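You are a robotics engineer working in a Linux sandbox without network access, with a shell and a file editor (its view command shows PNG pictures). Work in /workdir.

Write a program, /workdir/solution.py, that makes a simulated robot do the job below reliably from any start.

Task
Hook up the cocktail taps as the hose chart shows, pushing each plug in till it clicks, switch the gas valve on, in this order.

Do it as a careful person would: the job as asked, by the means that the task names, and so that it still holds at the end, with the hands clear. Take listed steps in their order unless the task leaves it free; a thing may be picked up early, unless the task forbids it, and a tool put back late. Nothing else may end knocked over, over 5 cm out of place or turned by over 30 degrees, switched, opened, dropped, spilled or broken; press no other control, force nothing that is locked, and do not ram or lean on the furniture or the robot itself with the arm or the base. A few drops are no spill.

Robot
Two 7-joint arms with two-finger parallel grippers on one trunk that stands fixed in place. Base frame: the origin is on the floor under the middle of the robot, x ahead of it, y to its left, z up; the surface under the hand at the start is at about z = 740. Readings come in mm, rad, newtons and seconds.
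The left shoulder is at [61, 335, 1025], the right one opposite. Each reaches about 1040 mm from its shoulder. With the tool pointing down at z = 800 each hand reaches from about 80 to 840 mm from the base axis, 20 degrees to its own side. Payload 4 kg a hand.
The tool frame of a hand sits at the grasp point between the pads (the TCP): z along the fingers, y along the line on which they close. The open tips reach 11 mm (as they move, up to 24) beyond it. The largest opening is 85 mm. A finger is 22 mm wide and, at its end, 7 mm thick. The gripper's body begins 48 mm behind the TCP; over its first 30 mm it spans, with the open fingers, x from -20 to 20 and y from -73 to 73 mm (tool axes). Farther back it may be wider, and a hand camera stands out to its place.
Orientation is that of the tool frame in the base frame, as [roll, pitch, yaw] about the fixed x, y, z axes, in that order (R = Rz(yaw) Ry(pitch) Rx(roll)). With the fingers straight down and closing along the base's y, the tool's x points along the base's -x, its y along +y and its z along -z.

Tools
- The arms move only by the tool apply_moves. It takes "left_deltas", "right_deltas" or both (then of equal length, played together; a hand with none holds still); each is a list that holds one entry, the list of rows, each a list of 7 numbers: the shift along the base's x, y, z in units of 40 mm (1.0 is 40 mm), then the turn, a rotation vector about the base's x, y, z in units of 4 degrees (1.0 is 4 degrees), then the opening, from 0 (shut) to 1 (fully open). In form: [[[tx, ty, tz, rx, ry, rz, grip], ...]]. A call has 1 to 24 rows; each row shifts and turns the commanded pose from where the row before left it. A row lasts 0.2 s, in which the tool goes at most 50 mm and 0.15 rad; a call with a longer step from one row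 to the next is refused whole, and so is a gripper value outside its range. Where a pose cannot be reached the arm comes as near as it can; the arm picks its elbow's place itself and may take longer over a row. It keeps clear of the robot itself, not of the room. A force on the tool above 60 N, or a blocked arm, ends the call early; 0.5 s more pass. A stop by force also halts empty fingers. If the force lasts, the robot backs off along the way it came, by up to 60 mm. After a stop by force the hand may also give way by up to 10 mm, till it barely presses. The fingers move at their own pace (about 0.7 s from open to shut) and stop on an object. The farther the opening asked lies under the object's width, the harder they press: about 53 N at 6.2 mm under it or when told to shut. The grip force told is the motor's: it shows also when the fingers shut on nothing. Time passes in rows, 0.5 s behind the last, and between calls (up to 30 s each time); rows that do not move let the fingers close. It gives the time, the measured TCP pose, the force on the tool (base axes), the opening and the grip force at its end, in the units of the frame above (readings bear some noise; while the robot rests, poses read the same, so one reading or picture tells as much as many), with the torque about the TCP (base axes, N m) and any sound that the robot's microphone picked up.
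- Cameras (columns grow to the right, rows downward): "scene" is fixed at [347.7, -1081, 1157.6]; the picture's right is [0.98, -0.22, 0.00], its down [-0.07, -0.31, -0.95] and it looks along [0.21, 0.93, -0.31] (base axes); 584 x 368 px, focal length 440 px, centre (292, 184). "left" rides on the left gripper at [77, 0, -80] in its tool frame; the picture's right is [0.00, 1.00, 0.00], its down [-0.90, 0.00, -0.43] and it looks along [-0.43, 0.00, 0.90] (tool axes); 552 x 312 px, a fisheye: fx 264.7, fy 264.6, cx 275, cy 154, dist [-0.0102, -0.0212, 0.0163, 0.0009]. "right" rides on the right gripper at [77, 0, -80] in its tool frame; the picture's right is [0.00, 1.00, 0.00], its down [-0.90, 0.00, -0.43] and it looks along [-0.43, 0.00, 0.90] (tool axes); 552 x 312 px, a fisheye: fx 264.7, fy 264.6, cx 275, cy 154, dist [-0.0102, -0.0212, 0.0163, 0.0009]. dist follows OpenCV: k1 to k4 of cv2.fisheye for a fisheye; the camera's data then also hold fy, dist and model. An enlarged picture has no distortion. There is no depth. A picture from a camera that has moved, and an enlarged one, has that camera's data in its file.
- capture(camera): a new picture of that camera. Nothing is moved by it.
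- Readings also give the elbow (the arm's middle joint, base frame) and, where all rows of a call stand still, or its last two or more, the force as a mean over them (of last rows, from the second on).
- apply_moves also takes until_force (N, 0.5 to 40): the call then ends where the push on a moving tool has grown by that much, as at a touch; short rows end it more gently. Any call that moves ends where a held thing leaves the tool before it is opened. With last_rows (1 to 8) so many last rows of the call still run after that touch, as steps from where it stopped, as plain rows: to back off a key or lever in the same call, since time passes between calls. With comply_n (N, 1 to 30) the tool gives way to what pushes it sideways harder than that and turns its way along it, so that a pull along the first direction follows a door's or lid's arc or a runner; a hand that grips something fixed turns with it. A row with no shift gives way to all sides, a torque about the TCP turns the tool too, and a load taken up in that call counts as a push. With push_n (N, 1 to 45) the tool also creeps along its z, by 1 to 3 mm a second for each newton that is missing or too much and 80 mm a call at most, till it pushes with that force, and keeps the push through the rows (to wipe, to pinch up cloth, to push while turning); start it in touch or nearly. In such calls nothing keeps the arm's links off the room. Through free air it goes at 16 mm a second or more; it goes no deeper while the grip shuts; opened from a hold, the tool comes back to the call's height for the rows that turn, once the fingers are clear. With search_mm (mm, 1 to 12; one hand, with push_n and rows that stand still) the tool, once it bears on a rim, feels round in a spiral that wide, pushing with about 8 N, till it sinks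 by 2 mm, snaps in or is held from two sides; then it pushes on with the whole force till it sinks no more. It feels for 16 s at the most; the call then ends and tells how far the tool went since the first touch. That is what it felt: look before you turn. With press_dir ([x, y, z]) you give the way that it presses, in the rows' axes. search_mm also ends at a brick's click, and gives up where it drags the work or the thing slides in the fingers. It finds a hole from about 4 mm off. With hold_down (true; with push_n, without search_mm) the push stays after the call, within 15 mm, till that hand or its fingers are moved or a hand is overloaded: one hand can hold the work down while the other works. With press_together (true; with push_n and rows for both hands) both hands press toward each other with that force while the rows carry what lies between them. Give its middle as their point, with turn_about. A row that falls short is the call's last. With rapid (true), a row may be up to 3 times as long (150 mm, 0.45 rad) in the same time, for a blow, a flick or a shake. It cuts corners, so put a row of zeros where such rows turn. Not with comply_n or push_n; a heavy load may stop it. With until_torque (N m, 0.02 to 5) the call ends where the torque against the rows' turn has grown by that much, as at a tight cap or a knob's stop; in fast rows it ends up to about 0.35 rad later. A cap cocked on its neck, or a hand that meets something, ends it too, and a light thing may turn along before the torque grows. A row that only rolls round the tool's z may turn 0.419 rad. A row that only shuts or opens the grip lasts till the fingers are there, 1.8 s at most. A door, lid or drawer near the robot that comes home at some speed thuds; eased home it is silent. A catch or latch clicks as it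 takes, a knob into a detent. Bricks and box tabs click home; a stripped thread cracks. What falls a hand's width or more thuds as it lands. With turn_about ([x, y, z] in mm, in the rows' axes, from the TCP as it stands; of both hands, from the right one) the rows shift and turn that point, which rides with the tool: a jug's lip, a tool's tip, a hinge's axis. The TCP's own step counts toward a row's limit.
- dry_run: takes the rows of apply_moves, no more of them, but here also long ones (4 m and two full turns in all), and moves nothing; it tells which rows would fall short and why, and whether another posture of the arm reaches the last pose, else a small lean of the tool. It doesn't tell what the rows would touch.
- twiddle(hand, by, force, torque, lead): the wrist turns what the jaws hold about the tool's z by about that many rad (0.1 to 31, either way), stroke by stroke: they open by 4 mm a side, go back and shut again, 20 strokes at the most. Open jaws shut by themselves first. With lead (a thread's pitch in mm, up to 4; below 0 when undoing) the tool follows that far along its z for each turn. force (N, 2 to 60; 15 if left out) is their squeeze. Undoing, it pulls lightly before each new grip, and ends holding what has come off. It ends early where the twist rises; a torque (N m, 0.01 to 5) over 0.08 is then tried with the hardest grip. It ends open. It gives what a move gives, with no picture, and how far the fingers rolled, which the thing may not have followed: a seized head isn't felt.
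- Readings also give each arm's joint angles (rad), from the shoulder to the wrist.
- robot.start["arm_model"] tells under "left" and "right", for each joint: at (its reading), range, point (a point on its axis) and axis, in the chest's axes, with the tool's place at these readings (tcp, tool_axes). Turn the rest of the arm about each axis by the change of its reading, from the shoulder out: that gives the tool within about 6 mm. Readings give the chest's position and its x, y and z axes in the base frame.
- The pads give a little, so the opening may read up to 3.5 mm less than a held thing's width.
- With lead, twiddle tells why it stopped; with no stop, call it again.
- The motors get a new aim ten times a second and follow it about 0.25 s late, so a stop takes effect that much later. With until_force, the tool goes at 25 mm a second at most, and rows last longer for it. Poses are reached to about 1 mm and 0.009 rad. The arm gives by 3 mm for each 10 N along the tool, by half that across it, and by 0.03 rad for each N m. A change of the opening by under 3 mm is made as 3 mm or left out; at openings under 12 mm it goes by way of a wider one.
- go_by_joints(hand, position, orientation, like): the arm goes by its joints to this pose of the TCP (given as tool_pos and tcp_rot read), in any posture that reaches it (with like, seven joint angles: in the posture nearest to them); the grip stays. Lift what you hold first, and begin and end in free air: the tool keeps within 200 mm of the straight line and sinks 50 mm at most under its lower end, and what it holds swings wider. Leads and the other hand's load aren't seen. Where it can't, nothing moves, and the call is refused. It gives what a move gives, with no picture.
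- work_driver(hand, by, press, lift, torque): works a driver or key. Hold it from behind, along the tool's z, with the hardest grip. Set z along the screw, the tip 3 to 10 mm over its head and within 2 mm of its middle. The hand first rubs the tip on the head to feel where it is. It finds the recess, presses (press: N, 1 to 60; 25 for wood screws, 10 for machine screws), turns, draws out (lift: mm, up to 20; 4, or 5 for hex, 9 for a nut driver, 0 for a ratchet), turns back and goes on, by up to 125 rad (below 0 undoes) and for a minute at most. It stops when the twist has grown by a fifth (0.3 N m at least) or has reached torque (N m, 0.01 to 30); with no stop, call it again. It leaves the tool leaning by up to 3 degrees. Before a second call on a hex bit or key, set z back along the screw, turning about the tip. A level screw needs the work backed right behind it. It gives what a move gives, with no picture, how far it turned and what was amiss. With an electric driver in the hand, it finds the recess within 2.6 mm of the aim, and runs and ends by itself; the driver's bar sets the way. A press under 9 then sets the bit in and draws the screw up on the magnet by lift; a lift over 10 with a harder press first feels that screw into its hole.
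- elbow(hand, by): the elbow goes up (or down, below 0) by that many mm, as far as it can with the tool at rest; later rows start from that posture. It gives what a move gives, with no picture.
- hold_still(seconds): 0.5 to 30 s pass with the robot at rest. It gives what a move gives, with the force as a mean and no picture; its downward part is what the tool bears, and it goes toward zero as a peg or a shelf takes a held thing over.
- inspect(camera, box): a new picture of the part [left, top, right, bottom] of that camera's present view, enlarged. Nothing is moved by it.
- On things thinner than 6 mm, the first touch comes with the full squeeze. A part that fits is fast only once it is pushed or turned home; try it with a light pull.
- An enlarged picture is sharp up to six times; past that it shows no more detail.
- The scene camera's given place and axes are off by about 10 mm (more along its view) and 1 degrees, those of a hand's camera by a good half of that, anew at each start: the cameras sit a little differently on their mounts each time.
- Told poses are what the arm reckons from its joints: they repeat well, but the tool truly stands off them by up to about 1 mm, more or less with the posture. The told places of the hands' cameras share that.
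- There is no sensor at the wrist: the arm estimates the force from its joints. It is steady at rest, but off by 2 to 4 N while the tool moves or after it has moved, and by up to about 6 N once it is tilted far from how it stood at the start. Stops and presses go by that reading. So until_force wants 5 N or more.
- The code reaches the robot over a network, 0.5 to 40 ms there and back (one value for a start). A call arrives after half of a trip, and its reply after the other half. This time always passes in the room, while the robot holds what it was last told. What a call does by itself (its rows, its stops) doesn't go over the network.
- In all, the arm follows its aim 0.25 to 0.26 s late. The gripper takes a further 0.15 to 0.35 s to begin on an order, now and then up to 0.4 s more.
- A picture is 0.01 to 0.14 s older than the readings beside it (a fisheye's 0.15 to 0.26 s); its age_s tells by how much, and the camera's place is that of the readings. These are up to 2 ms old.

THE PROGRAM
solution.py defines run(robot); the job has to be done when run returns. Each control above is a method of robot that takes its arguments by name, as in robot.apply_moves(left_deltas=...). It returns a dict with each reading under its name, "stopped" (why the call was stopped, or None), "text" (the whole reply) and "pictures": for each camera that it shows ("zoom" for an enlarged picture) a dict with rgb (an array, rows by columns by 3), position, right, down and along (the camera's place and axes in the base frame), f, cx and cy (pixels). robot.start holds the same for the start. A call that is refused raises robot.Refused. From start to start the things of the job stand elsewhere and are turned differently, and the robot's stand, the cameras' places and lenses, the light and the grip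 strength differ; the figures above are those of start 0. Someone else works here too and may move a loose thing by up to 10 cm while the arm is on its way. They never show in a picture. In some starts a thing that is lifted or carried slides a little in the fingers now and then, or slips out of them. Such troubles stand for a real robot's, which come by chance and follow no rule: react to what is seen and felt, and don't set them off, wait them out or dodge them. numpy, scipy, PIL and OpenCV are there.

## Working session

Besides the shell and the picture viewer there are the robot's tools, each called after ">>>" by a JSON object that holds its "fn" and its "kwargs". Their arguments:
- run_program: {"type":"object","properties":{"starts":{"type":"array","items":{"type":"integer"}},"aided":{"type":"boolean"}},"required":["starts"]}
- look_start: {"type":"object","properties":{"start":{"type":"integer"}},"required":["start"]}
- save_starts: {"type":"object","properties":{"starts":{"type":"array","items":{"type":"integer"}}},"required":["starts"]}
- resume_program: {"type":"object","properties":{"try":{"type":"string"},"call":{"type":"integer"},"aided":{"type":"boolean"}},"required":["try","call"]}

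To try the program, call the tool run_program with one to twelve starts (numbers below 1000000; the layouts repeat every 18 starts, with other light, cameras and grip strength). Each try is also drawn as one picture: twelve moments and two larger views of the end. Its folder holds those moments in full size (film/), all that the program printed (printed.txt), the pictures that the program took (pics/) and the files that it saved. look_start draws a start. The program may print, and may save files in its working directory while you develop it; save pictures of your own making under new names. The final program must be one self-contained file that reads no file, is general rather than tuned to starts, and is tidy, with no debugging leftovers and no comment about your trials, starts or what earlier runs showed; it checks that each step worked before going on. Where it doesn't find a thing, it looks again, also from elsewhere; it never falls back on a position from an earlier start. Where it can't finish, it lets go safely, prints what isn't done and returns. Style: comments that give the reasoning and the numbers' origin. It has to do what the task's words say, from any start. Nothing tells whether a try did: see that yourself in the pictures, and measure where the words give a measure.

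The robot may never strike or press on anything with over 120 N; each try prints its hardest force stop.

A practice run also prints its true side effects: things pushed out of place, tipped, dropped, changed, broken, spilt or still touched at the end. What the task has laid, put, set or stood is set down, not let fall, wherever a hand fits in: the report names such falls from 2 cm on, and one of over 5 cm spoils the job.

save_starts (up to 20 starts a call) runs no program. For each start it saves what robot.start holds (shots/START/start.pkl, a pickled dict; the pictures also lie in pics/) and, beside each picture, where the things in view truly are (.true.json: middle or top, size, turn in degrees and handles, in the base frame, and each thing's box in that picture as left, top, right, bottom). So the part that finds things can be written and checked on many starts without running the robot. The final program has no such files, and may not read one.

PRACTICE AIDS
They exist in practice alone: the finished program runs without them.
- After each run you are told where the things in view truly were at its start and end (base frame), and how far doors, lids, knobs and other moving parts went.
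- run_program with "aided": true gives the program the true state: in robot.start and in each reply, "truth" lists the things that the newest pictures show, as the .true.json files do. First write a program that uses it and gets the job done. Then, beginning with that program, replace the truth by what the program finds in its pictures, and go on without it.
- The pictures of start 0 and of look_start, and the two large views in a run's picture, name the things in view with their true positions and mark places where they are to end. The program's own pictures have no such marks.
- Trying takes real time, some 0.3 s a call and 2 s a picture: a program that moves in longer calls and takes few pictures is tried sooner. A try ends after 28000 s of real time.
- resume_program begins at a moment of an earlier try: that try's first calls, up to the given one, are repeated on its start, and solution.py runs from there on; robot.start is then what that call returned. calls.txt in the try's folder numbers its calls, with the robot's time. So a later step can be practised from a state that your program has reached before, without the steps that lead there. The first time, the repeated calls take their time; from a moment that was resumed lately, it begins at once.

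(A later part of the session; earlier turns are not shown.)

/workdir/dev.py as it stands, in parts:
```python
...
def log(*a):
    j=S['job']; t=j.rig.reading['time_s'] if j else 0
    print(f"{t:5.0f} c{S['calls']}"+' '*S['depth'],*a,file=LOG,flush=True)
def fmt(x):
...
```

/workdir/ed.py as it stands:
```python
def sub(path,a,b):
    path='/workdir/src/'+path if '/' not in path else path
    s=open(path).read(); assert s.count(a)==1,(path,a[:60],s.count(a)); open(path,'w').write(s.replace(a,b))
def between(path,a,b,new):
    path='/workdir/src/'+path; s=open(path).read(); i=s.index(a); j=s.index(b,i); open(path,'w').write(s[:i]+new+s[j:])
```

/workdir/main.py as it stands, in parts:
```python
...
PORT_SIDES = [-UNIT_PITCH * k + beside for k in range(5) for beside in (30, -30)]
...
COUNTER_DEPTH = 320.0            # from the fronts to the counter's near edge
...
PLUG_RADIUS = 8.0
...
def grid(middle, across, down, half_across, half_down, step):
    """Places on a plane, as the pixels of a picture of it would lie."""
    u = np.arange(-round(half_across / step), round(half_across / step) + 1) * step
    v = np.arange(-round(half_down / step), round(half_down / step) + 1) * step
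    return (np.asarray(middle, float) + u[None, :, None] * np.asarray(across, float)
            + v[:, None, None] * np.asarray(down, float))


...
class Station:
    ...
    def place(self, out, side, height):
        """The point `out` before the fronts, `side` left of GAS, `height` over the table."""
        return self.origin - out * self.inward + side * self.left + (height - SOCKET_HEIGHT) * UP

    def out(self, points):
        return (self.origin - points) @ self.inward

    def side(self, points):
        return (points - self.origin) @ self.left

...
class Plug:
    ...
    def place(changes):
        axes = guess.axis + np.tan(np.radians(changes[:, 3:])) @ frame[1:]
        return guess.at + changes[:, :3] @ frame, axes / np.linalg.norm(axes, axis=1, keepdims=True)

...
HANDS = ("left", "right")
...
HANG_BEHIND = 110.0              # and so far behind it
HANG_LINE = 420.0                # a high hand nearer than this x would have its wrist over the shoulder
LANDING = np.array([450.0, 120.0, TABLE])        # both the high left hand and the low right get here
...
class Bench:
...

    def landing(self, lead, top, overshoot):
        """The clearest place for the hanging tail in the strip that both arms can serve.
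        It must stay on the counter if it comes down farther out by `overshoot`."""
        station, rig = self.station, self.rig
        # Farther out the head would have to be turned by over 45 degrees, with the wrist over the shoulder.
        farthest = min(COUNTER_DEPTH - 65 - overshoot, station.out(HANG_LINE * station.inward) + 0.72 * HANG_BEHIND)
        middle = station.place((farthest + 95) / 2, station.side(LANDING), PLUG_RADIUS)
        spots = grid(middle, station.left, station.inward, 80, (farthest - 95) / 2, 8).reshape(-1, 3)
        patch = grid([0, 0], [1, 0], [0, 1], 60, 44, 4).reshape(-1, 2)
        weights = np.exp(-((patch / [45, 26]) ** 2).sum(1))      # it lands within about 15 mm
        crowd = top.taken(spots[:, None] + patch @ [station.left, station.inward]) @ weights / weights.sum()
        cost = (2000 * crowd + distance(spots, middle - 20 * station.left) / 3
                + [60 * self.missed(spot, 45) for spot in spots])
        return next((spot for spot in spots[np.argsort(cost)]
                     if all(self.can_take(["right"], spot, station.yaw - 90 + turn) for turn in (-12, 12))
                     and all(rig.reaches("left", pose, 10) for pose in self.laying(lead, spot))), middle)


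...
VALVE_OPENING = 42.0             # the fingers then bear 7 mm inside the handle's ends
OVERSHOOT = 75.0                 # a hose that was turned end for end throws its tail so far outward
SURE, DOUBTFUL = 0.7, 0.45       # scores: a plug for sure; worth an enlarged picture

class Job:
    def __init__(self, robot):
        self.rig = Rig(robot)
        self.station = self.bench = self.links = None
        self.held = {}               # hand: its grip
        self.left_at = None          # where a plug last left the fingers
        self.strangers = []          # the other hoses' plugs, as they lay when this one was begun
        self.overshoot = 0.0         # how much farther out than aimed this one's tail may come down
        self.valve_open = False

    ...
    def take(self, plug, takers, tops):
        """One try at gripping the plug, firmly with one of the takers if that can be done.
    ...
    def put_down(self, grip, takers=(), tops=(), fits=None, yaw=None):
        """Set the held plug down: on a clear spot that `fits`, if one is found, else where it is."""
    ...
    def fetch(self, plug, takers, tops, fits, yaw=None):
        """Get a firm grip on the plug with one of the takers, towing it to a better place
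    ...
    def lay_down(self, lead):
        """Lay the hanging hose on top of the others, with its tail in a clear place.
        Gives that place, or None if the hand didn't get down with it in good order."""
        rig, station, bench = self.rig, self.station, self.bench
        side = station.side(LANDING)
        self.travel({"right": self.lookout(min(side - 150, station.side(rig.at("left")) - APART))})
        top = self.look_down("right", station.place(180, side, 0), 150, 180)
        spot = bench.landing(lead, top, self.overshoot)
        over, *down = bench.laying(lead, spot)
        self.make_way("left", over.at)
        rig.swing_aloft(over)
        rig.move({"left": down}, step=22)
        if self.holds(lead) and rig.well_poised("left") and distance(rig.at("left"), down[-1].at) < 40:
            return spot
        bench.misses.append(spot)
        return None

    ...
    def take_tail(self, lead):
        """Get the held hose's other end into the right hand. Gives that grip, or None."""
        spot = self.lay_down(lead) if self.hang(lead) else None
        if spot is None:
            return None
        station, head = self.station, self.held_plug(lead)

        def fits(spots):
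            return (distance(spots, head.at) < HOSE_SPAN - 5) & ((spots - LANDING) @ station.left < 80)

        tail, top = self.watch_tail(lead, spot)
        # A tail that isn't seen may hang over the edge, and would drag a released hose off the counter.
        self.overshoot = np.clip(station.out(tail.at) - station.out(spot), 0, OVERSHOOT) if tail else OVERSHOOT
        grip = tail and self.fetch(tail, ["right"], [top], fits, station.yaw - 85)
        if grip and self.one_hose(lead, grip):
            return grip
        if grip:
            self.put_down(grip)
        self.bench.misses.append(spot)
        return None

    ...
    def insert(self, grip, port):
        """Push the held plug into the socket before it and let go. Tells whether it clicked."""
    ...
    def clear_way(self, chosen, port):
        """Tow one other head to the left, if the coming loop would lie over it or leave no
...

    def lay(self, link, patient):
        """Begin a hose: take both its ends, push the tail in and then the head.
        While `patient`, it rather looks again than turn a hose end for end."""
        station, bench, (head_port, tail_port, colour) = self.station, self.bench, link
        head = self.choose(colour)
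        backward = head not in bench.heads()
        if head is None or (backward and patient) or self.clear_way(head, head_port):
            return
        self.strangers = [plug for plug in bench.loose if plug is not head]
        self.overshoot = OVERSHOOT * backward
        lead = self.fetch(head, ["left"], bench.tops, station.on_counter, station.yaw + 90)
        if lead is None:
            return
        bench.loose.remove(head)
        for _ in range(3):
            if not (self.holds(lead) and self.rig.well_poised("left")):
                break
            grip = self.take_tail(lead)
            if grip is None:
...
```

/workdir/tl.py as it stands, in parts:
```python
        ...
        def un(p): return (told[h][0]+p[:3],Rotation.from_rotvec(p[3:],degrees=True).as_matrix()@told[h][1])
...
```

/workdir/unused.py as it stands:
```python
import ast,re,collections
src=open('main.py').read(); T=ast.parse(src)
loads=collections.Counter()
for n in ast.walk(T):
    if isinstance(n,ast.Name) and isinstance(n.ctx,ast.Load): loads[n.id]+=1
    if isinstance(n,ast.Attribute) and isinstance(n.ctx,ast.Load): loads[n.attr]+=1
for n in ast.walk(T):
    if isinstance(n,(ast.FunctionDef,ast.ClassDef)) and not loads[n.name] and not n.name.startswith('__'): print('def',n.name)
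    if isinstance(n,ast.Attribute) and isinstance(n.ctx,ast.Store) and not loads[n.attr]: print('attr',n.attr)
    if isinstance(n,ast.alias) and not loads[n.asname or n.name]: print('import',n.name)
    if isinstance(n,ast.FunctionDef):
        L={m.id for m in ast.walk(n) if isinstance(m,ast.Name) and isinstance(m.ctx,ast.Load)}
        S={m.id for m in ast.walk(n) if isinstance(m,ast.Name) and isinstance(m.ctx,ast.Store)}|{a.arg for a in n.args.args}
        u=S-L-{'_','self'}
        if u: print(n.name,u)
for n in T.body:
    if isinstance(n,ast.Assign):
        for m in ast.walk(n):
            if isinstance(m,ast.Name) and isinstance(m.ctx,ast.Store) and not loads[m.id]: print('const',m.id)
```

```bash
cd /workdir; cmp solution.py main031.py && echo restored; for r in 635750 3; do echo == $r; awk '/FORCED/{f=1} f' runs/035_start$r/log.txt | grep -v "descend\|sight_held" | cut -c1-190 | head -44; done
```

```text
restored
== 635750
  313 c161  FORCED <w 141,-614 y-83 s0.73>
  320 c170  survey -> v53 <r 103,87 y89 s0.82> <r 108,-461 y-90 s0.82> <r 42,-2 y87 s0.82> <r 75,-552 y-93 s0.71> <w 151,-67 y88 s0.75> <w 140,-614 y-83 s0.74>
  320 c170  FORCED <w 140,-614 y-83 s0.74>
  326 c179  survey -> v61 <r 109,-461 y-91 s0.82> <r 102,88 y90 s0.81> <r 42,-2 y87 s0.81> <r 75,-549 y-93 s0.72> <w 141,-615 y-87 s0.77> <w 151,-67 y88 s0.75>
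  326 c179  FORCED <w 141,-615 y-87 s0.77>
  334 c187  survey -> v68 <r 108,-462 y-91 s0.82> <r 42,-2 y87 s0.82> <r 103,88 y90 s0.82> <r 75,-549 y-93 s0.80> <w 150,-67 y88 s0.75> <w 140,-615 y-86 s0.72>
  334 c187  FORCED <w 140,-615 y-86 s0.72>
  343 c189  look_closely -> v69 top <r 42,-2 y86 s0.78>
  350 c193  close_on -> [left a-2.0 o28.0 tow r-16 c34] True gap 15.1
  363 c197  put_down -> <r 150,90 y90 s0.78>
  363 c197  clear_way -> True
  367 c210  survey -> v81 <r 72,-450 y-85 s0.83> <r 108,-461 y-91 s0.83> <r 102,87 y90 s0.82> <r 152,92 y97 s0.67> <w 149,-67 y92 s0.76> <w 141,-615 y-85 s0.73>
  367 c210  FORCED <w 141,-615 y-85 s0.73>
  374 c223  survey -> v93 <r 72,-450 y-84 s0.83> <r 109,-461 y-90 s0.82> <r 102,88 y90 s0.81> <r 152,92 y98 s0.67> <w 149,-67 y92 s0.76> <w 140,-615 y-86 s0.74>
  374 c223  FORCED <w 140,-615 y-86 s0.74>
  380 c236  survey -> v105 <r 72,-450 y-84 s0.82> <r 109,-461 y-90 s0.82> <r 103,88 y90 s0.81> <r 153,92 y98 s0.66> <w 150,-67 y92 s0.78> <w 141,-616 y-81 s0.76>
  380 c236  FORCED <w 141,-616 y-81 s0.76>
  387 c248  survey -> v116 <r 72,-450 y-84 s0.83> <r 109,-462 y-90 s0.83> <r 103,88 y90 s0.83> <r 153,92 y97 s0.68> <w 150,-67 y88 s0.76> <w 141,-614 y-83 s0.71>
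  387 c248  FORCED <w 141,-614 y-83 s0.71>
  387 c248  clear_way -> False
  400 c251  look_closely -> v117 top <w 141,-615 y-89 s0.74>
  406 c255  close_on -> [left a-30 o20 tow r0 c44] True gap 9.5
  419 c260  put_down -> <w 222,-545 y90 s0.74>
  421 c262  look_closely -> v118 None <w 222,-545 y90 s0.74>
  425 c275  survey -> v130 <r 72,-450 y-85 s0.83> <r 109,-462 y-90 s0.82> <r 101,88 y90 s0.81> <r 151,92 y98 s0.67> <w 145,-144 y90 s0.78>
  425 c275  FORCED None
  432 c288  survey -> v142 <r 72,-450 y-84 s0.83> <r 109,-461 y-89 s0.82> <r 102,88 y89 s0.81> <r 152,93 y97 s0.67> <w 145,-144 y90 s0.76> <w 169,-606 y15 s0.56>
  432 c288  FORCED None
  439 c302  survey -> v155 <r 71,-450 y-84 s0.83> <r 108,-462 y-90 s0.82> <r 102,87 y90 s0.81> <r 152,92 y97 s0.66> <w 146,-144 y91 s0.80> <w 171,-608 y18 s0.58>
  439 c302  FORCED None
  447 c316  survey -> v168 <r 72,-450 y-83 s0.83> <r 109,-461 y-90 s0.82> <r 102,88 y89 s0.82> <r 152,92 y98 s0.67> <w 146,-144 y89 s0.77>
  447 c316  FORCED None
  454 c329  survey -> v180 <r 72,-450 y-84 s0.84> <r 108,-462 y-90 s0.82> <r 102,88 y90 s0.81> <r 153,92 y97 s0.67> <w 146,-144 y90 s0.79>
  454 c329  FORCED None
  461 c342  survey -> v192 <r 71,-450 y-84 s0.83> <r 108,-462 y-90 s0.82> <r 102,88 y89 s0.82> <r 153,92 y98 s0.67> <w 146,-144 y90 s0.79> <w 169,-606 y14 s0.56>
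  461 c342  FORCED None
  468 c354  survey -> v203 <r 108,-462 y-90 s0.82> <r 72,-450 y-84 s0.82> <r 102,88 y89 s0.81> <r 152,92 y97 s0.66> <w 146,-144 y91 s0.78> <w 170,-608 y17 s0.57>
  468 c354  FORCED None
== 3
  356 c187  FORCED <w 129,-584 y-98 s0.83>
  362 c196  survey -> v60 <r 140,94 y94 s0.82> <r 104,-133 y97 s0.80> <r 67,-447 y-68 s0.76> <r 77,-676 y-90 s0.58> <w 128,-584 y-98 s0.82> <w 107,-38 y81 s0.81>
  362 c196  FORCED <w 128,-584 y-98 s0.82>
  368 c204  survey -> v67 <r 141,93 y94 s0.81> <r 105,-134 y95 s0.81> <r 67,-445 y-70 s0.75> <r 77,-676 y-94 s0.75> <w 128,-583 y-99 s0.82> <w 108,-39 y82 s0.78>
  368 c204  FORCED <w 128,-583 y-99 s0.82>
  375 c212  survey -> v74 <r 140,94 y92 s0.83> <r 104,-132 y96 s0.80> <r 67,-446 y-69 s0.77> <r 77,-678 y-96 s0.74> <w 128,-583 y-98 s0.83> <w 107,-38 y83 s0.80>
  375 c212  FORCED <w 128,-583 y-98 s0.83>
  384 c214  look_closely -> v75 top <r 104,-132 y97 s0.78>
  391 c218  close_on -> [left a-2.0 o28.0 tow r0 c45] True gap 15.9
  407 c222  put_down -> <r 91,91 y90 s0.78>
  407 c222  clear_way -> True
  411 c227  survey -> v79 <r 93,91 y91 s0.83> <r 140,94 y94 s0.82> <r 47,-453 y-83 s0.77> <r 69,-446 y-83 s0.71> <w 128,-584 y-98 s0.83> <w 119,-37 y91 s0.81>
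  411 c227  FORCED <w 128,-584 y-98 s0.83>
  416 c232  survey -> v83 <r 93,92 y90 s0.83> <r 141,94 y94 s0.82> <r 47,-453 y-86 s0.76> <r 69,-446 y-76 s0.71> <w 128,-584 y-96 s0.83> <w 118,-36 y92 s0.83>
  416 c232  FORCED <w 128,-584 y-96 s0.83>
  423 c238  survey -> v88 <r 93,91 y90 s0.82> <r 140,94 y94 s0.81> <r 47,-454 y-81 s0.77> <r 68,-446 y-78 s0.72> <w 118,-37 y92 s0.82> <w 128,-584 y-97 s0.82>
  423 c238  FORCED <w 128,-584 y-97 s0.82>
  429 c243  survey -> v92 <r 140,95 y93 s0.83> <r 93,92 y90 s0.82> <r 47,-453 y-88 s0.77> <r 69,-446 y-82 s0.74> <w 128,-583 y-99 s0.84> <w 118,-36 y93 s0.82>
  429 c243  FORCED <w 128,-583 y-99 s0.84>
  429 c243  clear_way -> False
  438 c245  look_closely -> v93 top <w 127,-584 y-99 s0.74>
  445 c249  close_on -> [right a-2.0 o28.0 tow r0 c23] True gap 14.7
  455 c253  ! r5 (right hand): TOUCH right F[2.8, -0.2, 5.1] g14.7
  461 c255  put_down -> <w 229,-480 y91 s0.74>
  468 c258  look_closely -> v94 None <w 229,-480 y91 s0.74>
  472 c264  survey -> v99 <r 93,91 y91 s0.82> <r 140,93 y93 s0.82> <r 47,-453 y-84 s0.76> <r 69,-446 y-76 s0.70> <w 114,-106 y92 s0.82> <w 182,-550 y14 s0.80>
  472 c264  FORCED None
  478 c272  survey -> v106 <r 140,94 y93 s0.83> <r 93,91 y90 s0.82> <r 47,-453 y-85 s0.77> <w 114,-106 y90 s0.83> <w 182,-550 y13 s0.80>
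  478 c272  FORCED None
  484 c279  survey -> v112 <r 140,93 y93 s0.81> <r 93,90 y91 s0.81> <r 47,-453 y-85 s0.77> <w 113,-107 y92 s0.83> <w 182,-551 y-164 s0.80>
  484 c279  FORCED <w 182,-551 y-164 s0.80>
  491 c286  survey -> v118 <r 93,92 y90 s0.83> <r 140,94 y93 s0.82> <r 47,-453 y-87 s0.77> <r 70,-445 y-82 s0.72> <w 114,-106 y92 s0.82> <w 182,-549 y14 s0.80>
  491 c286  FORCED None
  496 c293  survey -> v124 <r 92,91 y90 s0.83> <r 140,94 y93 s0.82> <r 47,-453 y-86 s0.79> <r 70,-446 y-81 s0.71> <w 114,-106 y91 s0.82> <w 182,-550 y14 s0.79>
  496 c293  FORCED None
  502 c299  survey -> v129 <r 92,91 y90 s0.83> <r 140,94 y93 s0.82> <r 47,-453 y-86 s0.78> <r 70,-446 y-76 s0.73> <w 113,-106 y92 s0.82> <w 182,-550 y13 s0.82>
  502 c299  FORCED None
  508 c306  survey -> v135 <r 140,93 y93 s0.82> <r 93,91 y90 s0.81> <r 47,-453 y-85 s0.78> <r 67,-446 y-78 s0.73> <w 113,-106 y92 s0.83> <w 182,-551 y-168 s0.80>
  508 c306  FORCED <w 182,-551 y-168 s0.80>
```

View /workdir/runs/035_start3/film.png

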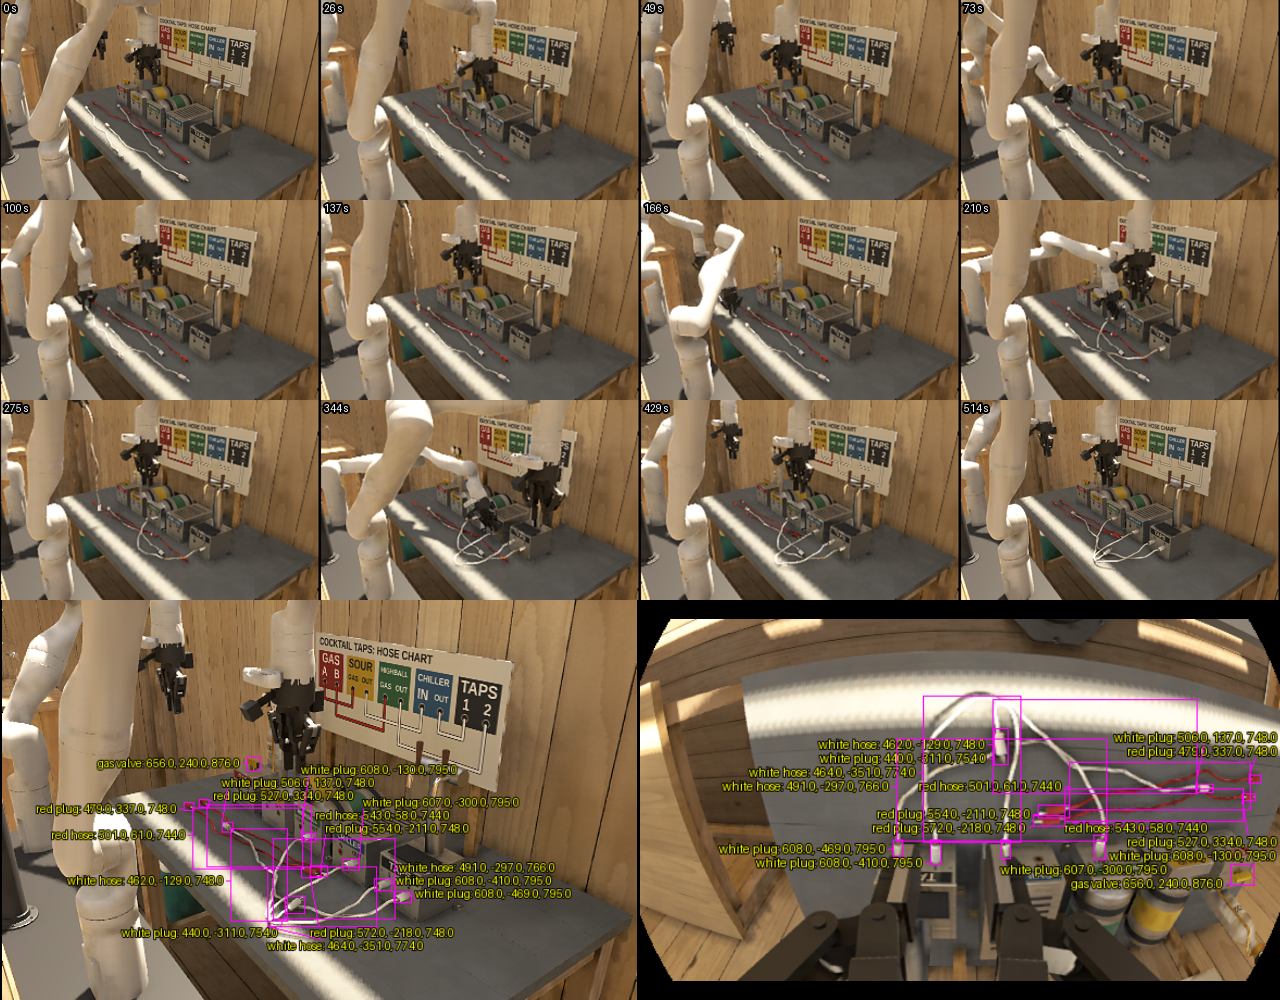

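```bash
cd /workdir && for r in 7 12; do echo == $r; awk '/FORCED/{f=1} f' runs/035_start$r/log.txt | grep -v "descend\|sight_held\|FORCED\|swing_aloft\|clear_way -> False\|press\|push_home" | sed -E 's/ \[[-0-9.,]*\]$//; s/ c[0-9]+ +/ /' | awk '/survey/{if(p)next; p=1; print; next}{p=0; print}' | cut -c1-170 | head -90; done
```

```text
== 7
  322 survey -> v38 <r 161,-130 y93 s0.84> <r 58,113 y91 s0.84> <r 44,-431 y-89 s0.84> <r 73,-669 y-80 s0.76> <w 236,-150 y100 s0.83> <w 168,-691 y-84 s0.82>
  345 look_closely -> v47 top <w 237,-148 y98 s0.70>
  352 close_on -> [left a-2.0 o28.0 firm r0 c1] True gap 16.1
  369 put_down -> <w 235,90 y90 s0.70>
  369 clear_way -> True
  375 survey -> v51 <r 57,114 y91 s0.83> <r 46,-431 y-90 s0.83> <r 160,-129 y93 s0.83> <r 74,-669 y-80 s0.76> <w 200,-452 y-83 s0.84> <w 234,90 y91 s0.81>
  403 look_closely -> v65 top <w 198,-455 y-85 s0.73>
  410 close_on -> [left a-2.0 o28.0 firm r0 c2] True gap 16.1
  454 hang -> True (148.5,0.8,584.3) g16.1
  474 lay_down -> v66 (105.5,-186.3,8.1) (107.3,347.8,100.5)
  477 watch_tail -> v67 <w 130,-186 y-95 s0.82>
  481 look_closely -> v68 top <w 130,-186 y-95 s0.70>
  489 close_on -> [right a-6 o23 firm r0 c11] True gap 14.8
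  490 ! r12 (left hand): TOUCH left F[-2.9, -6.2, -2.1] g15.6
  493 span 558.4 [-1.3  2.1 -0.2]
  494 one_hose -> True
  494 overshoot 24.790727654923572
  502 bring -> right (6 190.0) True lF[-1.4 -1.4 -0.5] rF[-0.7 -0.6  1.8]
  506 ! r9 (right hand): TOUCH right F[-2.4, -0.7, -0.8] g14.8
  511 ! heard: snap right F[-22.4, -0.8, 0.3] g14.8
  516 insert -> 6 True
  523 bring -> left (3 123.0) True lF[-1.4 -0.5  0.2] rF[-1.2  0.5 -0.3]
  527 ! r8 (left hand): TOUCH left F[-1.7, -2.7, -1.4] g15.6
  532 ! heard: snap left F[-20.2, 0.0, 1.4] g15.1
  537 insert -> 3 True
  537 hook_up (1 4 red)
  540 survey -> v74 <r 58,114 y91 s0.84> <r 155,-129 y91 s0.83> <r 46,-429 y-92 s0.79> <r 74,-668 y-80 s0.77>
  540 choose -> <r 155,-129 y91 s0.83>
  547 look_closely -> v75 top <r 155,-128 y90 s0.80>
  554 close_on -> [left a-2.0 o28.0 firm r0 c1] True gap 16.1
  589 hang -> True (148.4,120.2,584.6) g15.6
  609 lay_down -> v76 (177.5,-162.3,8.1) (148.6,370.0,100.3)
  612 watch_tail -> v77 <r 155,-164 y-90 s0.82>
  616 look_closely -> v78 top <r 153,-164 y-89 s0.79>
  624 close_on -> [right a-2.0 o28.0 firm r0 c2] True gap 15.6
  625 ! r11 (left hand): TOUCH left F[-0.2, -4.6, -0.9] g15.6
  628 span 557.3 [-0.8  2.3  0.8]
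  629 one_hose -> True
  629 overshoot 0.0
  636 bring -> right (4 190.0) True lF[-0.1 -2.2 -1.4] rF[-1.1 -0.4  0.1]
  640 ! r7 (right hand): TOUCH right F[-1.6, -1.2, 0.1] g15.6
  645 ! heard: snap right F[-19.9, -3.4, 1.3] g15.6
  650 insert -> 4 True
  657 bring -> left (1 123.0) True lF[-0.3 -1.7  0.1] rF[-0.8 -0.2  0.2]
  662 ! r9 (left hand): TOUCH left F[-1.0, -0.9, 0.3] g15.6
  666 ! heard: snap left F[-12.8, -1.1, -0.7] g15.6
  670 insert -> 1 True
  670 hook_up (0 2 red)
  673 survey -> v85 <r 58,113 y91 s0.84> <r 44,-439 y-75 s0.79>
  694 look_closely -> v101 top <r 43,-434 y-88 s0.80>
  701 close_on -> [left a-2.0 o28.0 tow r16 c31] True gap 14.8
  701 ! r24 (left hand): TOUCH left F[3.9, -0.4, 0.4] g14.8
  715 SHORT shift left (154.3,-448.1,135.0) want (142.9,-450.5,139.3) [0.7, 1.2, -1.1, 0.6, -2.3, -1.8, -2.3]
  715 put_down -> <r 172,-428 y59 s0.80>
  717 look_closely -> v102 None <r 172,-428 y59 s0.80>
  722 survey -> v107 <r 84,-12 y79 s0.83> <r 149,-451 y9 s0.77>
== 12
  374 survey -> v43 <r 89,92 y90 s0.83> <r 99,-456 y-89 s0.83> <r 153,62 y96 s0.82> <r 169,-479 y-109 s0.80> <w 44,-558 y-80 s0.84> <w 119,-14 y95 s0.80>
  395 look_closely -> v52 top <w 43,-558 y-79 s0.53>
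  395 rake right <w 43,-558 y-79 s0.53>
  412 poise right
  423 survey -> v56 <r 99,-456 y-88 s0.83> <r 89,93 y90 s0.83> <r 153,63 y96 s0.82> <r 170,-478 y-111 s0.81> <w 52,-558 y-77 s0.84> <w 118,-14 y95 s0.82>
  449 look_closely -> v71 top <w 51,-558 y-78 s0.52>
  456 close_on -> [right a30 o18 tow r16 c40] True gap 8.0
  476 put_down -> <w 230,-450 y90 s0.52>
  484 look_closely -> v72 top <w 229,-474 y93 s0.70>
  491 close_on -> [left a2 o23 firm r-10 c14] True gap 15.6
  536 hang -> True (148.2,1.4,584.7) g15.6
  555 lay_down -> v73 (177.5,-78.5,8.0) (147.8,454.7,100.8)
  559 watch_tail -> v74 <w 100,-15 y-122 s0.84>
  566 look_closely -> v75 top <w 99,-17 y-125 s0.73>
  566 ! right hand out of reach, approached as far as the arm can: row 2 (row 2: joint 5, 7 at its end (1 is at the shoulder); short by 21.0 mm and 0.035 rad) right F[-1.
  566 joints [-1.2  0.8 -1.   1.8 -2.2 -1.  -1.6] [ 0.8  0.9 -0.1  0.9 -3.1 -1.3 -3.1] (147.7,453.4,120.5) (103.9,-27.5,160.1)
  571 close_on -> [right a-30 o20 tow r0 c78] False gap 23.2
  571 overshoot 0.0
  607 hang -> True (147.0,0.9,585.6) g15.6
  623 lay_down -> v76 (201.5,-118.5,8.0) (148.0,412.0,99.7)
  628 watch_tail -> v77 <w 129,-73 y-124 s0.84>
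  633 look_closely -> v78 top <w 132,-76 y-126 s0.75>
  633 ! right hand out of reach, approached as far as the arm can: row 1 (row 1: joint 5, 7 at its end (1 is at the shoulder); short by 16.0 mm and 0.035 rad) right F[0.7
  633 joints [-1.2  0.7 -0.9  1.8 -2.3 -0.9 -1.6] [ 0.8  0.7 -0.1  1.3 -3.1 -1.1 -3.1] (148.2,410.6,120.0) (144.9,-100.4,166.2)
  637 close_on -> [right a2 o23 tow r0 c37] False gap 26.0
  637 overshoot 0.0
  672 hang -> True (148.3,0.5,585.6) g15.2
  689 lay_down -> v79 (225.5,-78.5,8.0) (149.2,449.3,99.4)
  693 watch_tail -> v80 None
  693 overshoot 75.0
  716 put_down -> <w 90,194 y81 s0.70>
  719 survey -> v85 <r 153,62 y96 s0.82> <r 92,75 y98 s0.82> <r 143,-455 y-118 s0.76> <r 170,-480 y-107 s0.57> <w 91,191 y75 s0.83>
  719 choose -> <w 91,191 y75 s0.83>
  728 look_closely -> v86 top <w 92,190 y76 s0.74>
  737 close_on -> [left a-2.0 o28.0 firm r0 c1] True gap 14.8
  766 hang -> True (140.6,0.5,585.3) g14.8
  782 lay_down -> v87 (201.5,-38.5,8.0) (149.1,492.0,99.7)
  786 watch_tail -> v88 <w 123,51 y-145 s0.81>
  786 ! right hand out of reach, approached as far as the arm can: row 18 (row 18: joint 5, 7 at its end (1 is at the shoulder); short by 11.0 mm and 0.122 rad) right F[-
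  786 joints [-1.3  0.9 -1.1  1.7 -2.1 -1.1 -1.6] [ 1.   0.9 -0.1  0.8 -3.1 -1.4 -3.1] (149.4,487.8,117.9) (161.9,11.2,205.4)
  790 SHORT travel right (161.9,11.2,205.4) want (149.1,32.2,165.0) [1.0, 0.9, -0.1, 0.8, -3.1, -1.4, -3.1]
  790 poise right
  800 ! right hand out of reach, approached as far as the arm can: row 16 (row 16: joint 5, 7 at its end (1 is at the shoulder); short by 4.0 mm and 0.017 rad) right F[-0
  800 joints [-1.3  0.9 -1.1  1.7 -2.1 -1.1 -1.6] [ 0.8  0.7 -0.1  1.2 -3.1 -1.3 -3.1] (149.3,487.8,118.0) (143.1,-76.4,189.4)
  804 SHORT travel right (143.1,-76.4,189.4) want (149.1,32.2,165.0) [0.8, 0.7, -0.1, 1.2, -3.1, -1.3, -3.1]
  804 look_closely -> v88 None <w 123,51 y-145 s0.81>
  804 overshoot 0.0
  842 hang -> True (148.7,-0.3,585.1) g14.8
  859 lay_down -> v89 (209.5,9.5,8.0) (150.0,540.1,100.4)
  863 watch_tail -> v90 <w 123,95 y-135 s0.87>
  863 ! right hand out of reach, approached as far as the arm can: row 18 (row 18: joint 5, 7 at its end (1 is at the shoulder); short by 9.0 mm and 0.105 rad) right F[1.
  863 joints [-1.4  0.9 -1.1  1.6 -2.1 -1.1 -1.4] [ 1.   1.  -0.1  0.6 -3.1 -1.5 -3.1] (150.5,535.5,118.0) (161.4,47.6,193.0)
  868 SHORT travel right (161.4,47.6,193.0) want (145.7,72.1,165.0) [1.0, 1.0, -0.1, 0.6, -3.1, -1.5, -3.1]
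  868 poise right
  868 ! right hand out of reach, approached as far as the arm can: row 4 (row 4: joint 5, 7 at its end (1 is at the shoulder); short by 30.0 mm and 0.017 rad) right F[0.5
  868 joints [-1.4  0.9 -1.1  1.6 -2.1 -1.1 -1.4] [ 1.   0.9 -0.1  0.6 -3.  -1.7 -3.1] (150.4,535.5,117.8) (186.6,23.6,274.5)
  869 SHORT poise right (186.6,23.6,274.5) want (180.0,47.6,300.0) [1.0, 0.9, -0.1, 0.6, -3.0, -1.7, -3.1]
  877 ! right hand out of reach, approached as far as the arm can: row 16 (row 16: joint 5, 7 at its end (1 is at the shoulder); short by 8.0 mm and 0.035 rad) right F[-0
  877 joints [-1.4  0.9 -1.1  1.6 -2.1 -1.1 -1.4] [ 0.9  0.9 -0.1  0.9 -3.1 -1.4 -3.1] (150.5,535.7,117.9) (141.6,-14.4,182.4)
  882 SHORT travel right (141.6,-14.4,182.4) want (145.7,72.1,165.0) [0.9, 0.9, -0.1, 0.9, -3.1, -1.4, -3.1]
  882 look_closely -> v90 None <w 123,95 y-135 s0.87>
  882 overshoot 0.0
  920 hang -> True (148.9,-0.3,585.3) g14.8
  938 lay_down -> v91 (201.5,-118.5,8.0) (149.3,411.9,99.1)
  942 watch_tail -> v92 <w 120,-46 y-128 s0.86>
  942 ! right hand out of reach, approached as far as the arm can: row 19 (row 19: joint 5, 7 at its end (1 is at the shoulder); short by 10.0 mm and 0.105 rad) right F[-
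  942 joints [-1.2  0.7 -0.9  1.9 -2.3 -0.9 -1.7] [ 0.8  0.7 -0.1  1.2 -3.1 -1.2 -3.1] (150.2,407.7,117.1) (141.2,-75.1,173.9)
  948 SHORT travel right (141.2,-75.1,173.9) want (139.2,-71.8,165.0) [0.8, 0.7, -0.1, 1.2, -3.1, -1.2, -3.1]
  948 poise right
  948 ! right hand out of reach, approached as far as the arm can: row 3 (row 3: joint 5, 7 at its end (1 is at the shoulder); short by 44.0 mm and 0.017 rad) right F[0.6
  948 joints [-1.2  0.7 -0.9  1.9 -2.3 -0.9 -1.7] [ 0.8  0.7 -0.1  1.2 -3.1 -1.3 -3.1] (150.2,407.7,117.1) (152.1,-76.0,216.1)
  949 SHORT poise right (152.1,-76.0,216.1) want (180.0,-75.1,300.0) [0.8, 0.7, -0.1, 1.2, -3.1, -1.3, -3.1]
  957 ! right hand out of reach, approached as far as the arm can: row 17 (row 17: joint 5, 7 at its end (1 is at the shoulder); short by 20.0 mm and 0.07 rad) right F[1.
  957 joints [-1.2  0.7 -0.9  1.9 -2.3 -0.9 -1.7] [ 0.8  0.7 -0.1  1.2 -3.1 -1.2 -3.1] (150.3,407.9,117.1) (137.3,-90.7,170.2)
  961 SHORT travel right (137.3,-90.7,170.2) want (139.2,-71.8,165.0) [0.8, 0.7, -0.1, 1.2, -3.1, -1.2, -3.1]
  961 look_closely -> v92 None <w 120,-46 y-128 s0.86>
  961 overshoot 0.0
  983 put_down -> <w 140,195 y84 s0.74>
  983 ! heard: thud left F[-0.7, 1.8, 1.6] g28.0 right F[1.5, 0.5, -1.3] g29.2
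  987 survey -> v97 <r 154,62 y96 s0.82> <r 92,76 y98 s0.82> <r 142,-456 y-116 s0.77> <r 170,-481 y-108 s0.55> <w 118,-46 y-134 s0.84> <w 238,114 y-76 s0.83>
  987 choose -> <w 238,114 y-76 s0.83>
  993 survey -> v102 <r 155,61 y96 s0.81> <r 92,75 y96 s0.81> <r 144,-457 y-113 s0.78> <r 170,-479 y-107 s0.65> <w 119,-46 y-135 s0.83> <w 237,113 y-82 s0.82>
  993 choose -> <w 237,113 y-82 s0.82>
 1000 survey -> v107 <r 155,62 y96 s0.83> <r 92,76 y96 s0.82> <r 143,-453 y-117 s0.73> <r 170,-480 y-107 s0.58> <w 118,-45 y-135 s0.85> <w 237,114 y-80 s0.84>
 1000 choose -> <w 237,114 y-80 s0.84>
 1008 look_closely -> v108 top <w 238,113 y-80 s0.67>
 1015 close_on -> [left a-2.0 o28.0 firm r-5 c3] True gap 14.8
 1046 hang -> True (147.6,-0.5,585.0) g14.8
 1064 lay_down -> v109 (169.5,-150.5,8.0) (149.1,381.9,99.6)
 1068 watch_tail -> v110 None
```

View /workdir/runs/035_start12/film.png

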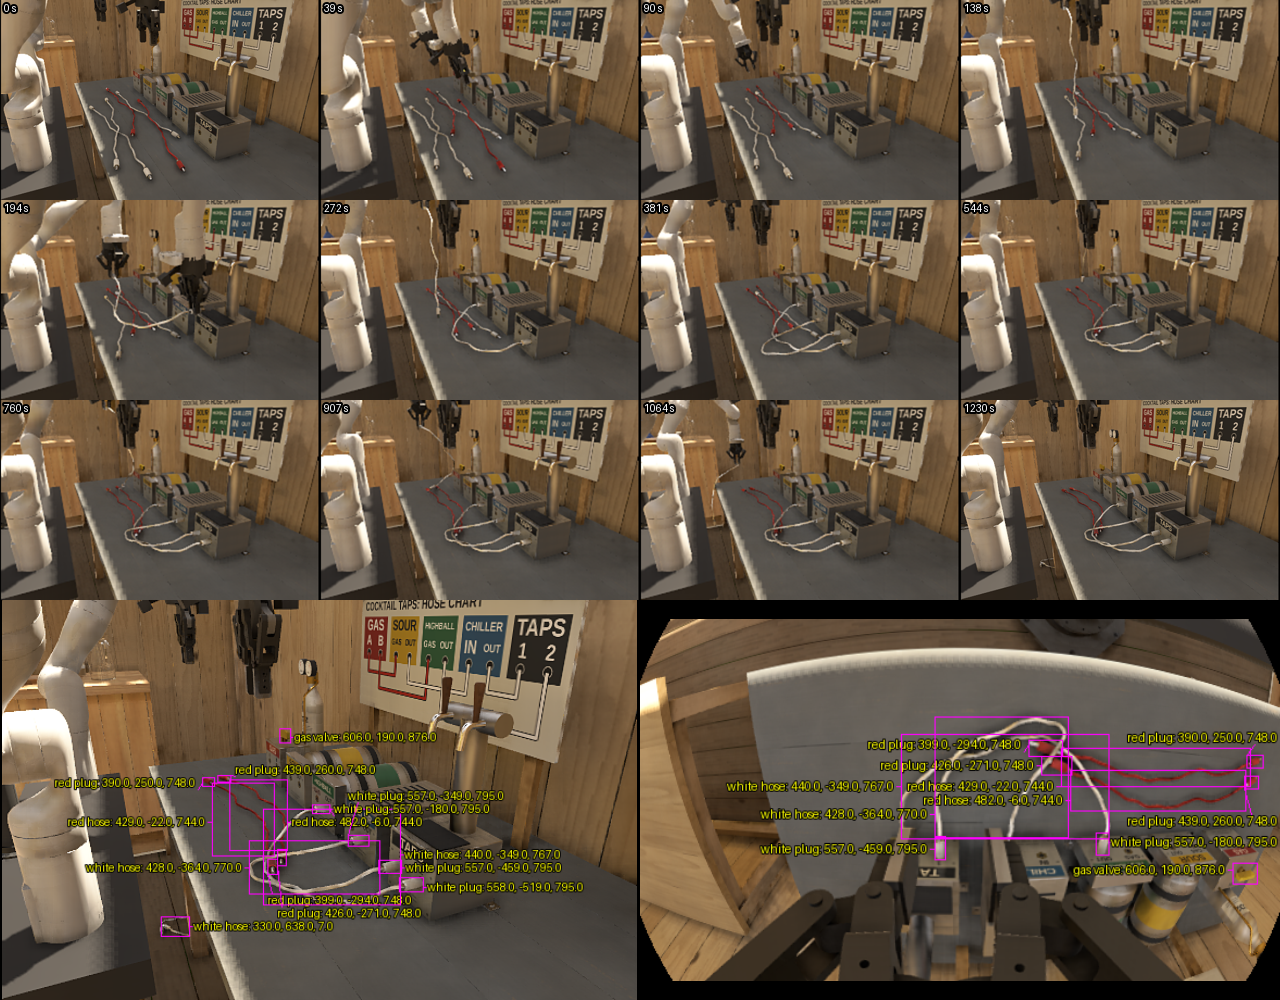

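```bash
cd /workdir && cat > e1.py <<'EOF'
from ed import *
sub('h_bench.py','''    def landing(self, lead, top, overshoot):
        """The clearest place for the hanging tail in the strip that both arms can serve.
        It must stay on the counter if it comes down farther out by `overshoot`."""
''','''    def landing(self, lead, top, stray):
        """The clearest place for the hanging tail in the strip that both arms can serve.
        It must also be in that strip if it comes down farther out by `stray`."""
''')
sub('h_bench.py','''        farthest = min(COUNTER_DEPTH - 65 - overshoot, station.out(HANG_LINE * station.inward) + 0.72 * HANG_BEHIND)
        middle = station.place((farthest + 95) / 2, station.side(LANDING), PLUG_RADIUS)
        spots = grid(middle, station.left, station.inward, 80, (farthest - 95) / 2, 8).reshape(-1, 3)
''','''        farthest = min(COUNTER_DEPTH - 65 - max(stray, 0),
                       station.out(HANG_LINE * station.inward) + 0.72 * HANG_BEHIND)
        nearest = min(95 - min(stray, 0), farthest - 16)
        middle = station.place((farthest + nearest) / 2, station.side(LANDING), PLUG_RADIUS)
        spots = grid(middle, station.left, station.inward, 80, (farthest - nearest) / 2, 8).reshape(-1, 3)
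''')
sub('i_job.py','''OVERSHOOT = 75.0                 # a hose that was turned end for end throws its tail so far outward
''','''STRAY = 75.0                     # the tail of a bent hose comes down up to so far from where it is aimed
''')
sub('i_job.py','''        self.overshoot = 0.0         # how much farther out than aimed this one's tail may come down
''','''        self.stray = 0.0             # how much farther out than aimed this one's tail came down
''')
sub('i_job.py','''bench.landing(lead, top, self.overshoot)''','''bench.landing(lead, top, self.stray)''')
sub('i_job.py','''        self.overshoot = np.clip(station.out(tail.at) - station.out(spot), 0, OVERSHOOT) if tail else OVERSHOOT
''','''        self.stray = np.clip(station.out(tail.at) - station.out(spot), -STRAY, STRAY) if tail else STRAY
''')
between('i_job.py','''    def lay(self, link, patient):''','''        lead = self.fetch(head, ["left"]''','''    def uncover(self, tail):
        """Tow a hose a little way on by its tail, so that its unseen head comes to lie elsewhere."""
        station, tops = self.station, self.bench.tops
        grip = self.take(tail, HANDS, tops)
        if grip:
            beyond = station.side(tail.at) - 50
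            self.put_down(grip, HANDS, tops, lambda spots: station.side(spots) < beyond, station.yaw - 90)

    def lay(self, link, patient):
        """Begin a hose: take both its ends, push the tail in and then the head.

        If only tails are seen, it looks again while `patient`. A hose is never turned end
        for end where finished ones may lie on it: pulled round them, it would stay curled.
        """
        station, bench, (head_port, tail_port, colour) = self.station, self.bench, link
        head = self.choose(colour)
        if head not in bench.heads():
            if head is None or patient:
                return
            if any(station.side(head.at) < PORT_SIDES[port] for port in bench.seated):
                self.uncover(head)
                return
        if self.clear_way(head, head_port):
            return
        self.strangers, self.stray = [plug for plug in bench.loose if plug is not head], 0.0
''')
EOF
python3 e1.py && ./build.sh && python3 unused.py; awk 'length>120' main.py
cat > solution_rev.py <<'EOF'
import sys; sys.path.insert(0,'/workdir')
import dev, main
def patch():
    J=main.Job; ch=J.choose; un=J.uncover; tt=J.take_tail; done=set()
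    def choose(self,colour):
        n=len(self.bench.seated)
        if n in (4,8) and n not in done:
            heads=self.bench.heads()
            c=[p for p in self.bench.loose if p.colour==colour and p not in heads]
            r=max(c,key=lambda p:p.score,default=None); dev.log('FORCED',dev.fmt(r))
            if r is not None: return r
        return ch(self,colour)
    def uncover(self,tail):
        done.add(len(self.bench.seated)); dev.log('UNCOVER'); un(self,tail)
    def take_tail(self,lead):
        done.add(len(self.bench.seated)); r=tt(self,lead); dev.log('stray',self.stray); return r
    J.choose=choose; J.take_tail=take_tail; J.uncover=uncover
def run(robot): dev.run(robot,patch)
EOF
./py mock.py "range(18)" 0 1 2>&1 | grep -c " ok "; ./py mock.py "range(18)" 0.03 5 2>&1 | grep -v "All hoses" | cut -c1-140; sed -n '/^def grid/,/^$/p' main.py
```

```text
18
0 ok 617 near 418
1 ok 637 near 414
2 ok 717 near 405
3 ok 720 near 418
4 ok 663 near 418
5 ok 641 near 418
6 ok 684 near 414
7 ok 778 near 417
8 ok 593 near 418
9 ok 691 near 418
10 ok 785 near 418
11 ok 721 near 418
Stopped: the hose from SOUR OUT to CHILLER IN can't be hooked up
Not done: plug into GAS A, plug into GAS B, plug into SOUR GAS, plug into SOUR OUT, plug into HIGHBALL GAS, plug into CHILLER IN, gas valve 
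12 FAIL 904 near 418
13 ok 766 near 418
14 ok 810 near 418
Stopped: the hose from GAS A to SOUR GAS can't be hooked up
Not done: plug into GAS A, gas valve on
15 FAIL 633 near 417
16 ok 670 near 418
Stopped: the hose from GAS A to SOUR GAS can't be hooked up
Not done: plug into GAS A, plug into SOUR GAS, gas valve on
17 FAIL 599 near 418
def grid(middle, across, down, half_across, half_down, step):
    """Places on a plane, as the pixels of a picture of it would lie."""
    u = np.arange(-round(half_across / step), round(half_across / step) + 1) * step
    v = np.arange(-round(half_down / step), round(half_down / step) + 1) * step
    return (np.asarray(middle, float) + u[None, :, None] * np.asarray(across, float)
            + v[:, None, None] * np.asarray(down, float))
```

```bash
cd /workdir && cat mock.py | cut -c1-220
```

```text
from scipy.optimize import linear_sum_assignment
"""Kinematic stand-in for the robot, to exercise the control flow offline."""
import sys, random, traceback, main, dev
from tl import *
class Refused(Exception): pass
class Mock:
    Refused=Refused
    def __init__(s,lay,p,seed):
        s.p=p; s.rnd=random.Random(seed); s.start=L(f'shots/{lay}/start.pkl'); T=starttruth(lay); s.st=truestation(T)
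        P=true_plugs(T); s.plugs=[]
        for q in P:
            side=s.st.side(q['c']); yaw=q['yaw'] if q['yaw'] is not None else (90 if side>-340 else -90)
            s.plugs.append(Plug(q['colour'],q['c']-2.5*heading(yaw),heading(yaw),.8))
        s.mate={}; s.seat={}
        for c in('red','white'):
            H=[q for q in s.plugs if q.colour==c and q.axis[1]>0]; Tl=[q for q in s.plugs if q.colour==c and q.axis[1]<0]
            for i,j in zip(*linear_sum_assignment([[abs(distance(a.at,b.at)-545) for b in Tl] for a in H])): s.mate[H[i]]=Tl[j]; s.mate[Tl[j]]=H[i]
        s.at={h:s.st.place(223,LOOKOUT_SIDES[h],370) for h in HANDS}; s.R={h:DOWN.copy() for h in HANDS}; s.gap={h:85. for h in HANDS}; s.hold={}; s.t=0; s.near=1e9
    def reply(s,stopped=None,text=''):
        r=dict(s.start); r.update(stopped=stopped,text=text,time_s=s.t)
        for h in HANDS: r.update({h+'_tool_pos':s.at[h].copy(),h+'_tcp_rot':Rotation.from_matrix(s.R[h]).as_euler('xyz'),h+'_finger_gap':s.gap[h],h+'_joint angles':[0,1,-1,1,-2,-1,0]})
        return r
    def drop(s,h):
        q=s.hold.pop(h)[0]
        if q not in s.seat: q.at=np.array([*q.at[:2],748.]); q.axis=heading(q.yaw)
    def apply_moves(s,until_force=None,**k):
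        rows={h:k[h+'_deltas'][0] for h in HANDS if h+'_deltas' in k}; n={len(r) for r in rows.values()}; assert len(n)==1; n=n.pop(); assert 1<=n<=24; s.t+=.5; text=''
        for i in range(n):
            dt=.2
            for h,r in rows.items():
                d=np.array(r[i][:3])*40; w=np.radians(r[i][3:6])*4; g=r[i][6]*85
                assert np.linalg.norm(d)<=50 and np.linalg.norm(w)<=.15,(d,w)
                if until_force: dt=max(dt,np.linalg.norm(d)/25)
                if h in s.hold and g>0: s.drop(h)
                if g==0 and s.gap[h]>17:
                    s.gap[h]=0.; tip=s.at[h]+17*s.R[h][:,2]
                    for q in s.plugs:
                        a=(tip-q.at)@q.axis
                        if abs(a)<36 and np.linalg.norm(np.cross(tip-q.at,q.axis))<7 and s.rnd.random()>s.p:
                            s.hold[h]=(q,(q.at-s.at[h])@s.R[h],q.axis@s.R[h]); s.gap[h]=15.5 if abs(a)<16 else 8.; s.seat.pop(q,None); break
                elif g>0: s.gap[h]=g
                s.at[h]=s.at[h]+d; s.R[h]=Rotation.from_rotvec(w).as_matrix()@s.R[h]
                assert s.at[h][2]>755,s.at[h]
                if h in s.hold:
                    q,m,a=s.hold[h]; q.at=s.at[h]+s.R[h]@m; q.axis=s.R[h]@a; o=s.mate[q]; D=distance(q.at,o.at)
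                    if s.rnd.random()<s.p/60 and q not in s.seat: s.drop(h); s.gap[h]=0.; return s.reply('left the tool','stopped: held thing left the tool')
                    fixed=o in s.seat or any(x[0] is o for x in s.hold.values())
                    if q.at[2]>740+527 and not fixed: o.at=np.array([*(q.at-110*heading(q.yaw)+[0,55,0])[:2],748.]); o.axis=-heading(90)
                    elif D>(563 if fixed else 556):
                        if not fixed: o.at=q.at+unit(o.at-q.at)*556; o.at[2]=748; o.axis=heading(Plug('',0,unit(o.at-q.at)).yaw)
                        elif until_force and d@(q.at-o.at)>0: return s.reply('touch')
                        elif D>580: s.over=True
                    if s.st.out(q.at)<16.5 and d@s.st.inward>0:
                        port=[p for p in range(10) if distance(s.st.socket(p)-16*s.st.inward,q.at)<4]
                        if port and s.rnd.random()>s.p: s.seat[q]=port[0]; text='heard: snap'
                        s.at[h]=s.at[h]-d
                        return s.reply('touch',text)
            s.t+=dt; D=distance(s.at['left'],s.at['right']); s.near=min(s.near,D)
            if D<330 and dev.LOG and not dev.LOG.closed and i==n-1: dev.log('NEAR',round(D),*map(dev.fmt,s.at.values()))
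        return s.reply(None,text)
    def capture(s,**k): pass
    inspect=hold_still=dry_run=capture
    def elbow(s,**k): return s.reply()
    def go_by_joints(s,hand,position,orientation,like):
        if hand in s.hold:
            s.at[hand]=np.array(position); s.R[hand]=R_of(orientation); s.t+=3
        return s.reply()
def go(lay,p,seed):
    global M
    M=Mock(lay,p,seed); dev.S['calls']=0
    r=M; main.run(r) if len(eval(sys.argv[1]))>1 else dev.run(r)
    ok=len(M.seat)==10 and all((min(M.seat[q],M.seat[M.mate[q]]),max(M.seat[q],M.seat[M.mate[q]]),q.colour) in LINKS for q in M.seat)
    print(lay,'ok' if ok else 'FAIL',round(M.t),'near',round(M.near))
LINKS=[(0,2,'red'),(1,4,'red'),(3,6,'white'),(5,9,'white'),(7,8,'white')]
class V0:
    def __init__(s,h): s.hand=h; s.tcp=M.at[h]; s.tool_axes=M.R[h]; s.picture={'rgb':np.zeros((2,2,3),np.uint8)}
class T0(TopView):
    def __init__(s,view,mid,hl,hd,st): s.view,s.mid,s.hl,s.hd=view,mid,hl,hd
    def taken(s,pts): return np.zeros(pts.shape[:-1],bool)
    def plugs(s,c,most,behind): return [Plug(c,q.at.copy(),q.axis.copy(),M.rnd.choice([.8,.8,.65])) for q in M.plugs if q.colour==c and q.at[2]<760 and abs(q.at[1]-s.mid[1])<s.hl and abs(q.at[0]-s.mid[0])<s.hd and M.rnd.
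def fu(s): s.station=M.st; s.rig.reading=M.reply()
def rl(s): s.links=LINKS
Job.find_units=fu; Job.read_links=rl; Job.calibrate=lambda s:None; Rig.zoom=lambda s,h,p:V0(h); main.TopView=T0
main.fit_lying=lambda v,g:Plug(g.colour,g.at,g.axis,.72 if any(distance(q.at,g.at)<5 for q in M.plugs) else .3)
main.fit_held=lambda v,g:Plug(g.colour,g.at,g.axis,.7); main.find_socket=lambda *a:None
main.seated_plug=lambda v,st,port,c:Plug(c,st.socket(port)-(16 if M.rnd.random()>M.p/4 else 21)*st.inward,st.inward,.6)
def fh(v,st): M.v=getattr(M,'v',-90)+90; return st.place(*HANDLE_PLACE),M.v
main.find_handle=fh
def rake(s,h,plug,f=Job.rake):
    f(s,h,plug)
    if s.bench.rake_pose(h,plug,-1):
        for q in M.plugs:
            if distance(q.at,plug.at)<10: q.at=q.at-55*M.st.inward
Job.rake=rake
import os; os.makedirs('/tmp/mk',exist_ok=True)
if not os.path.exists('/tmp/mk/shots'): os.symlink('/workdir/shots','/tmp/mk/shots')
os.chdir('/tmp/mk')
for lay in eval(sys.argv[1]): go(lay,float(sys.argv[2]),lay+(int(sys.argv[3]) if len(sys.argv)>3 else 0))
```

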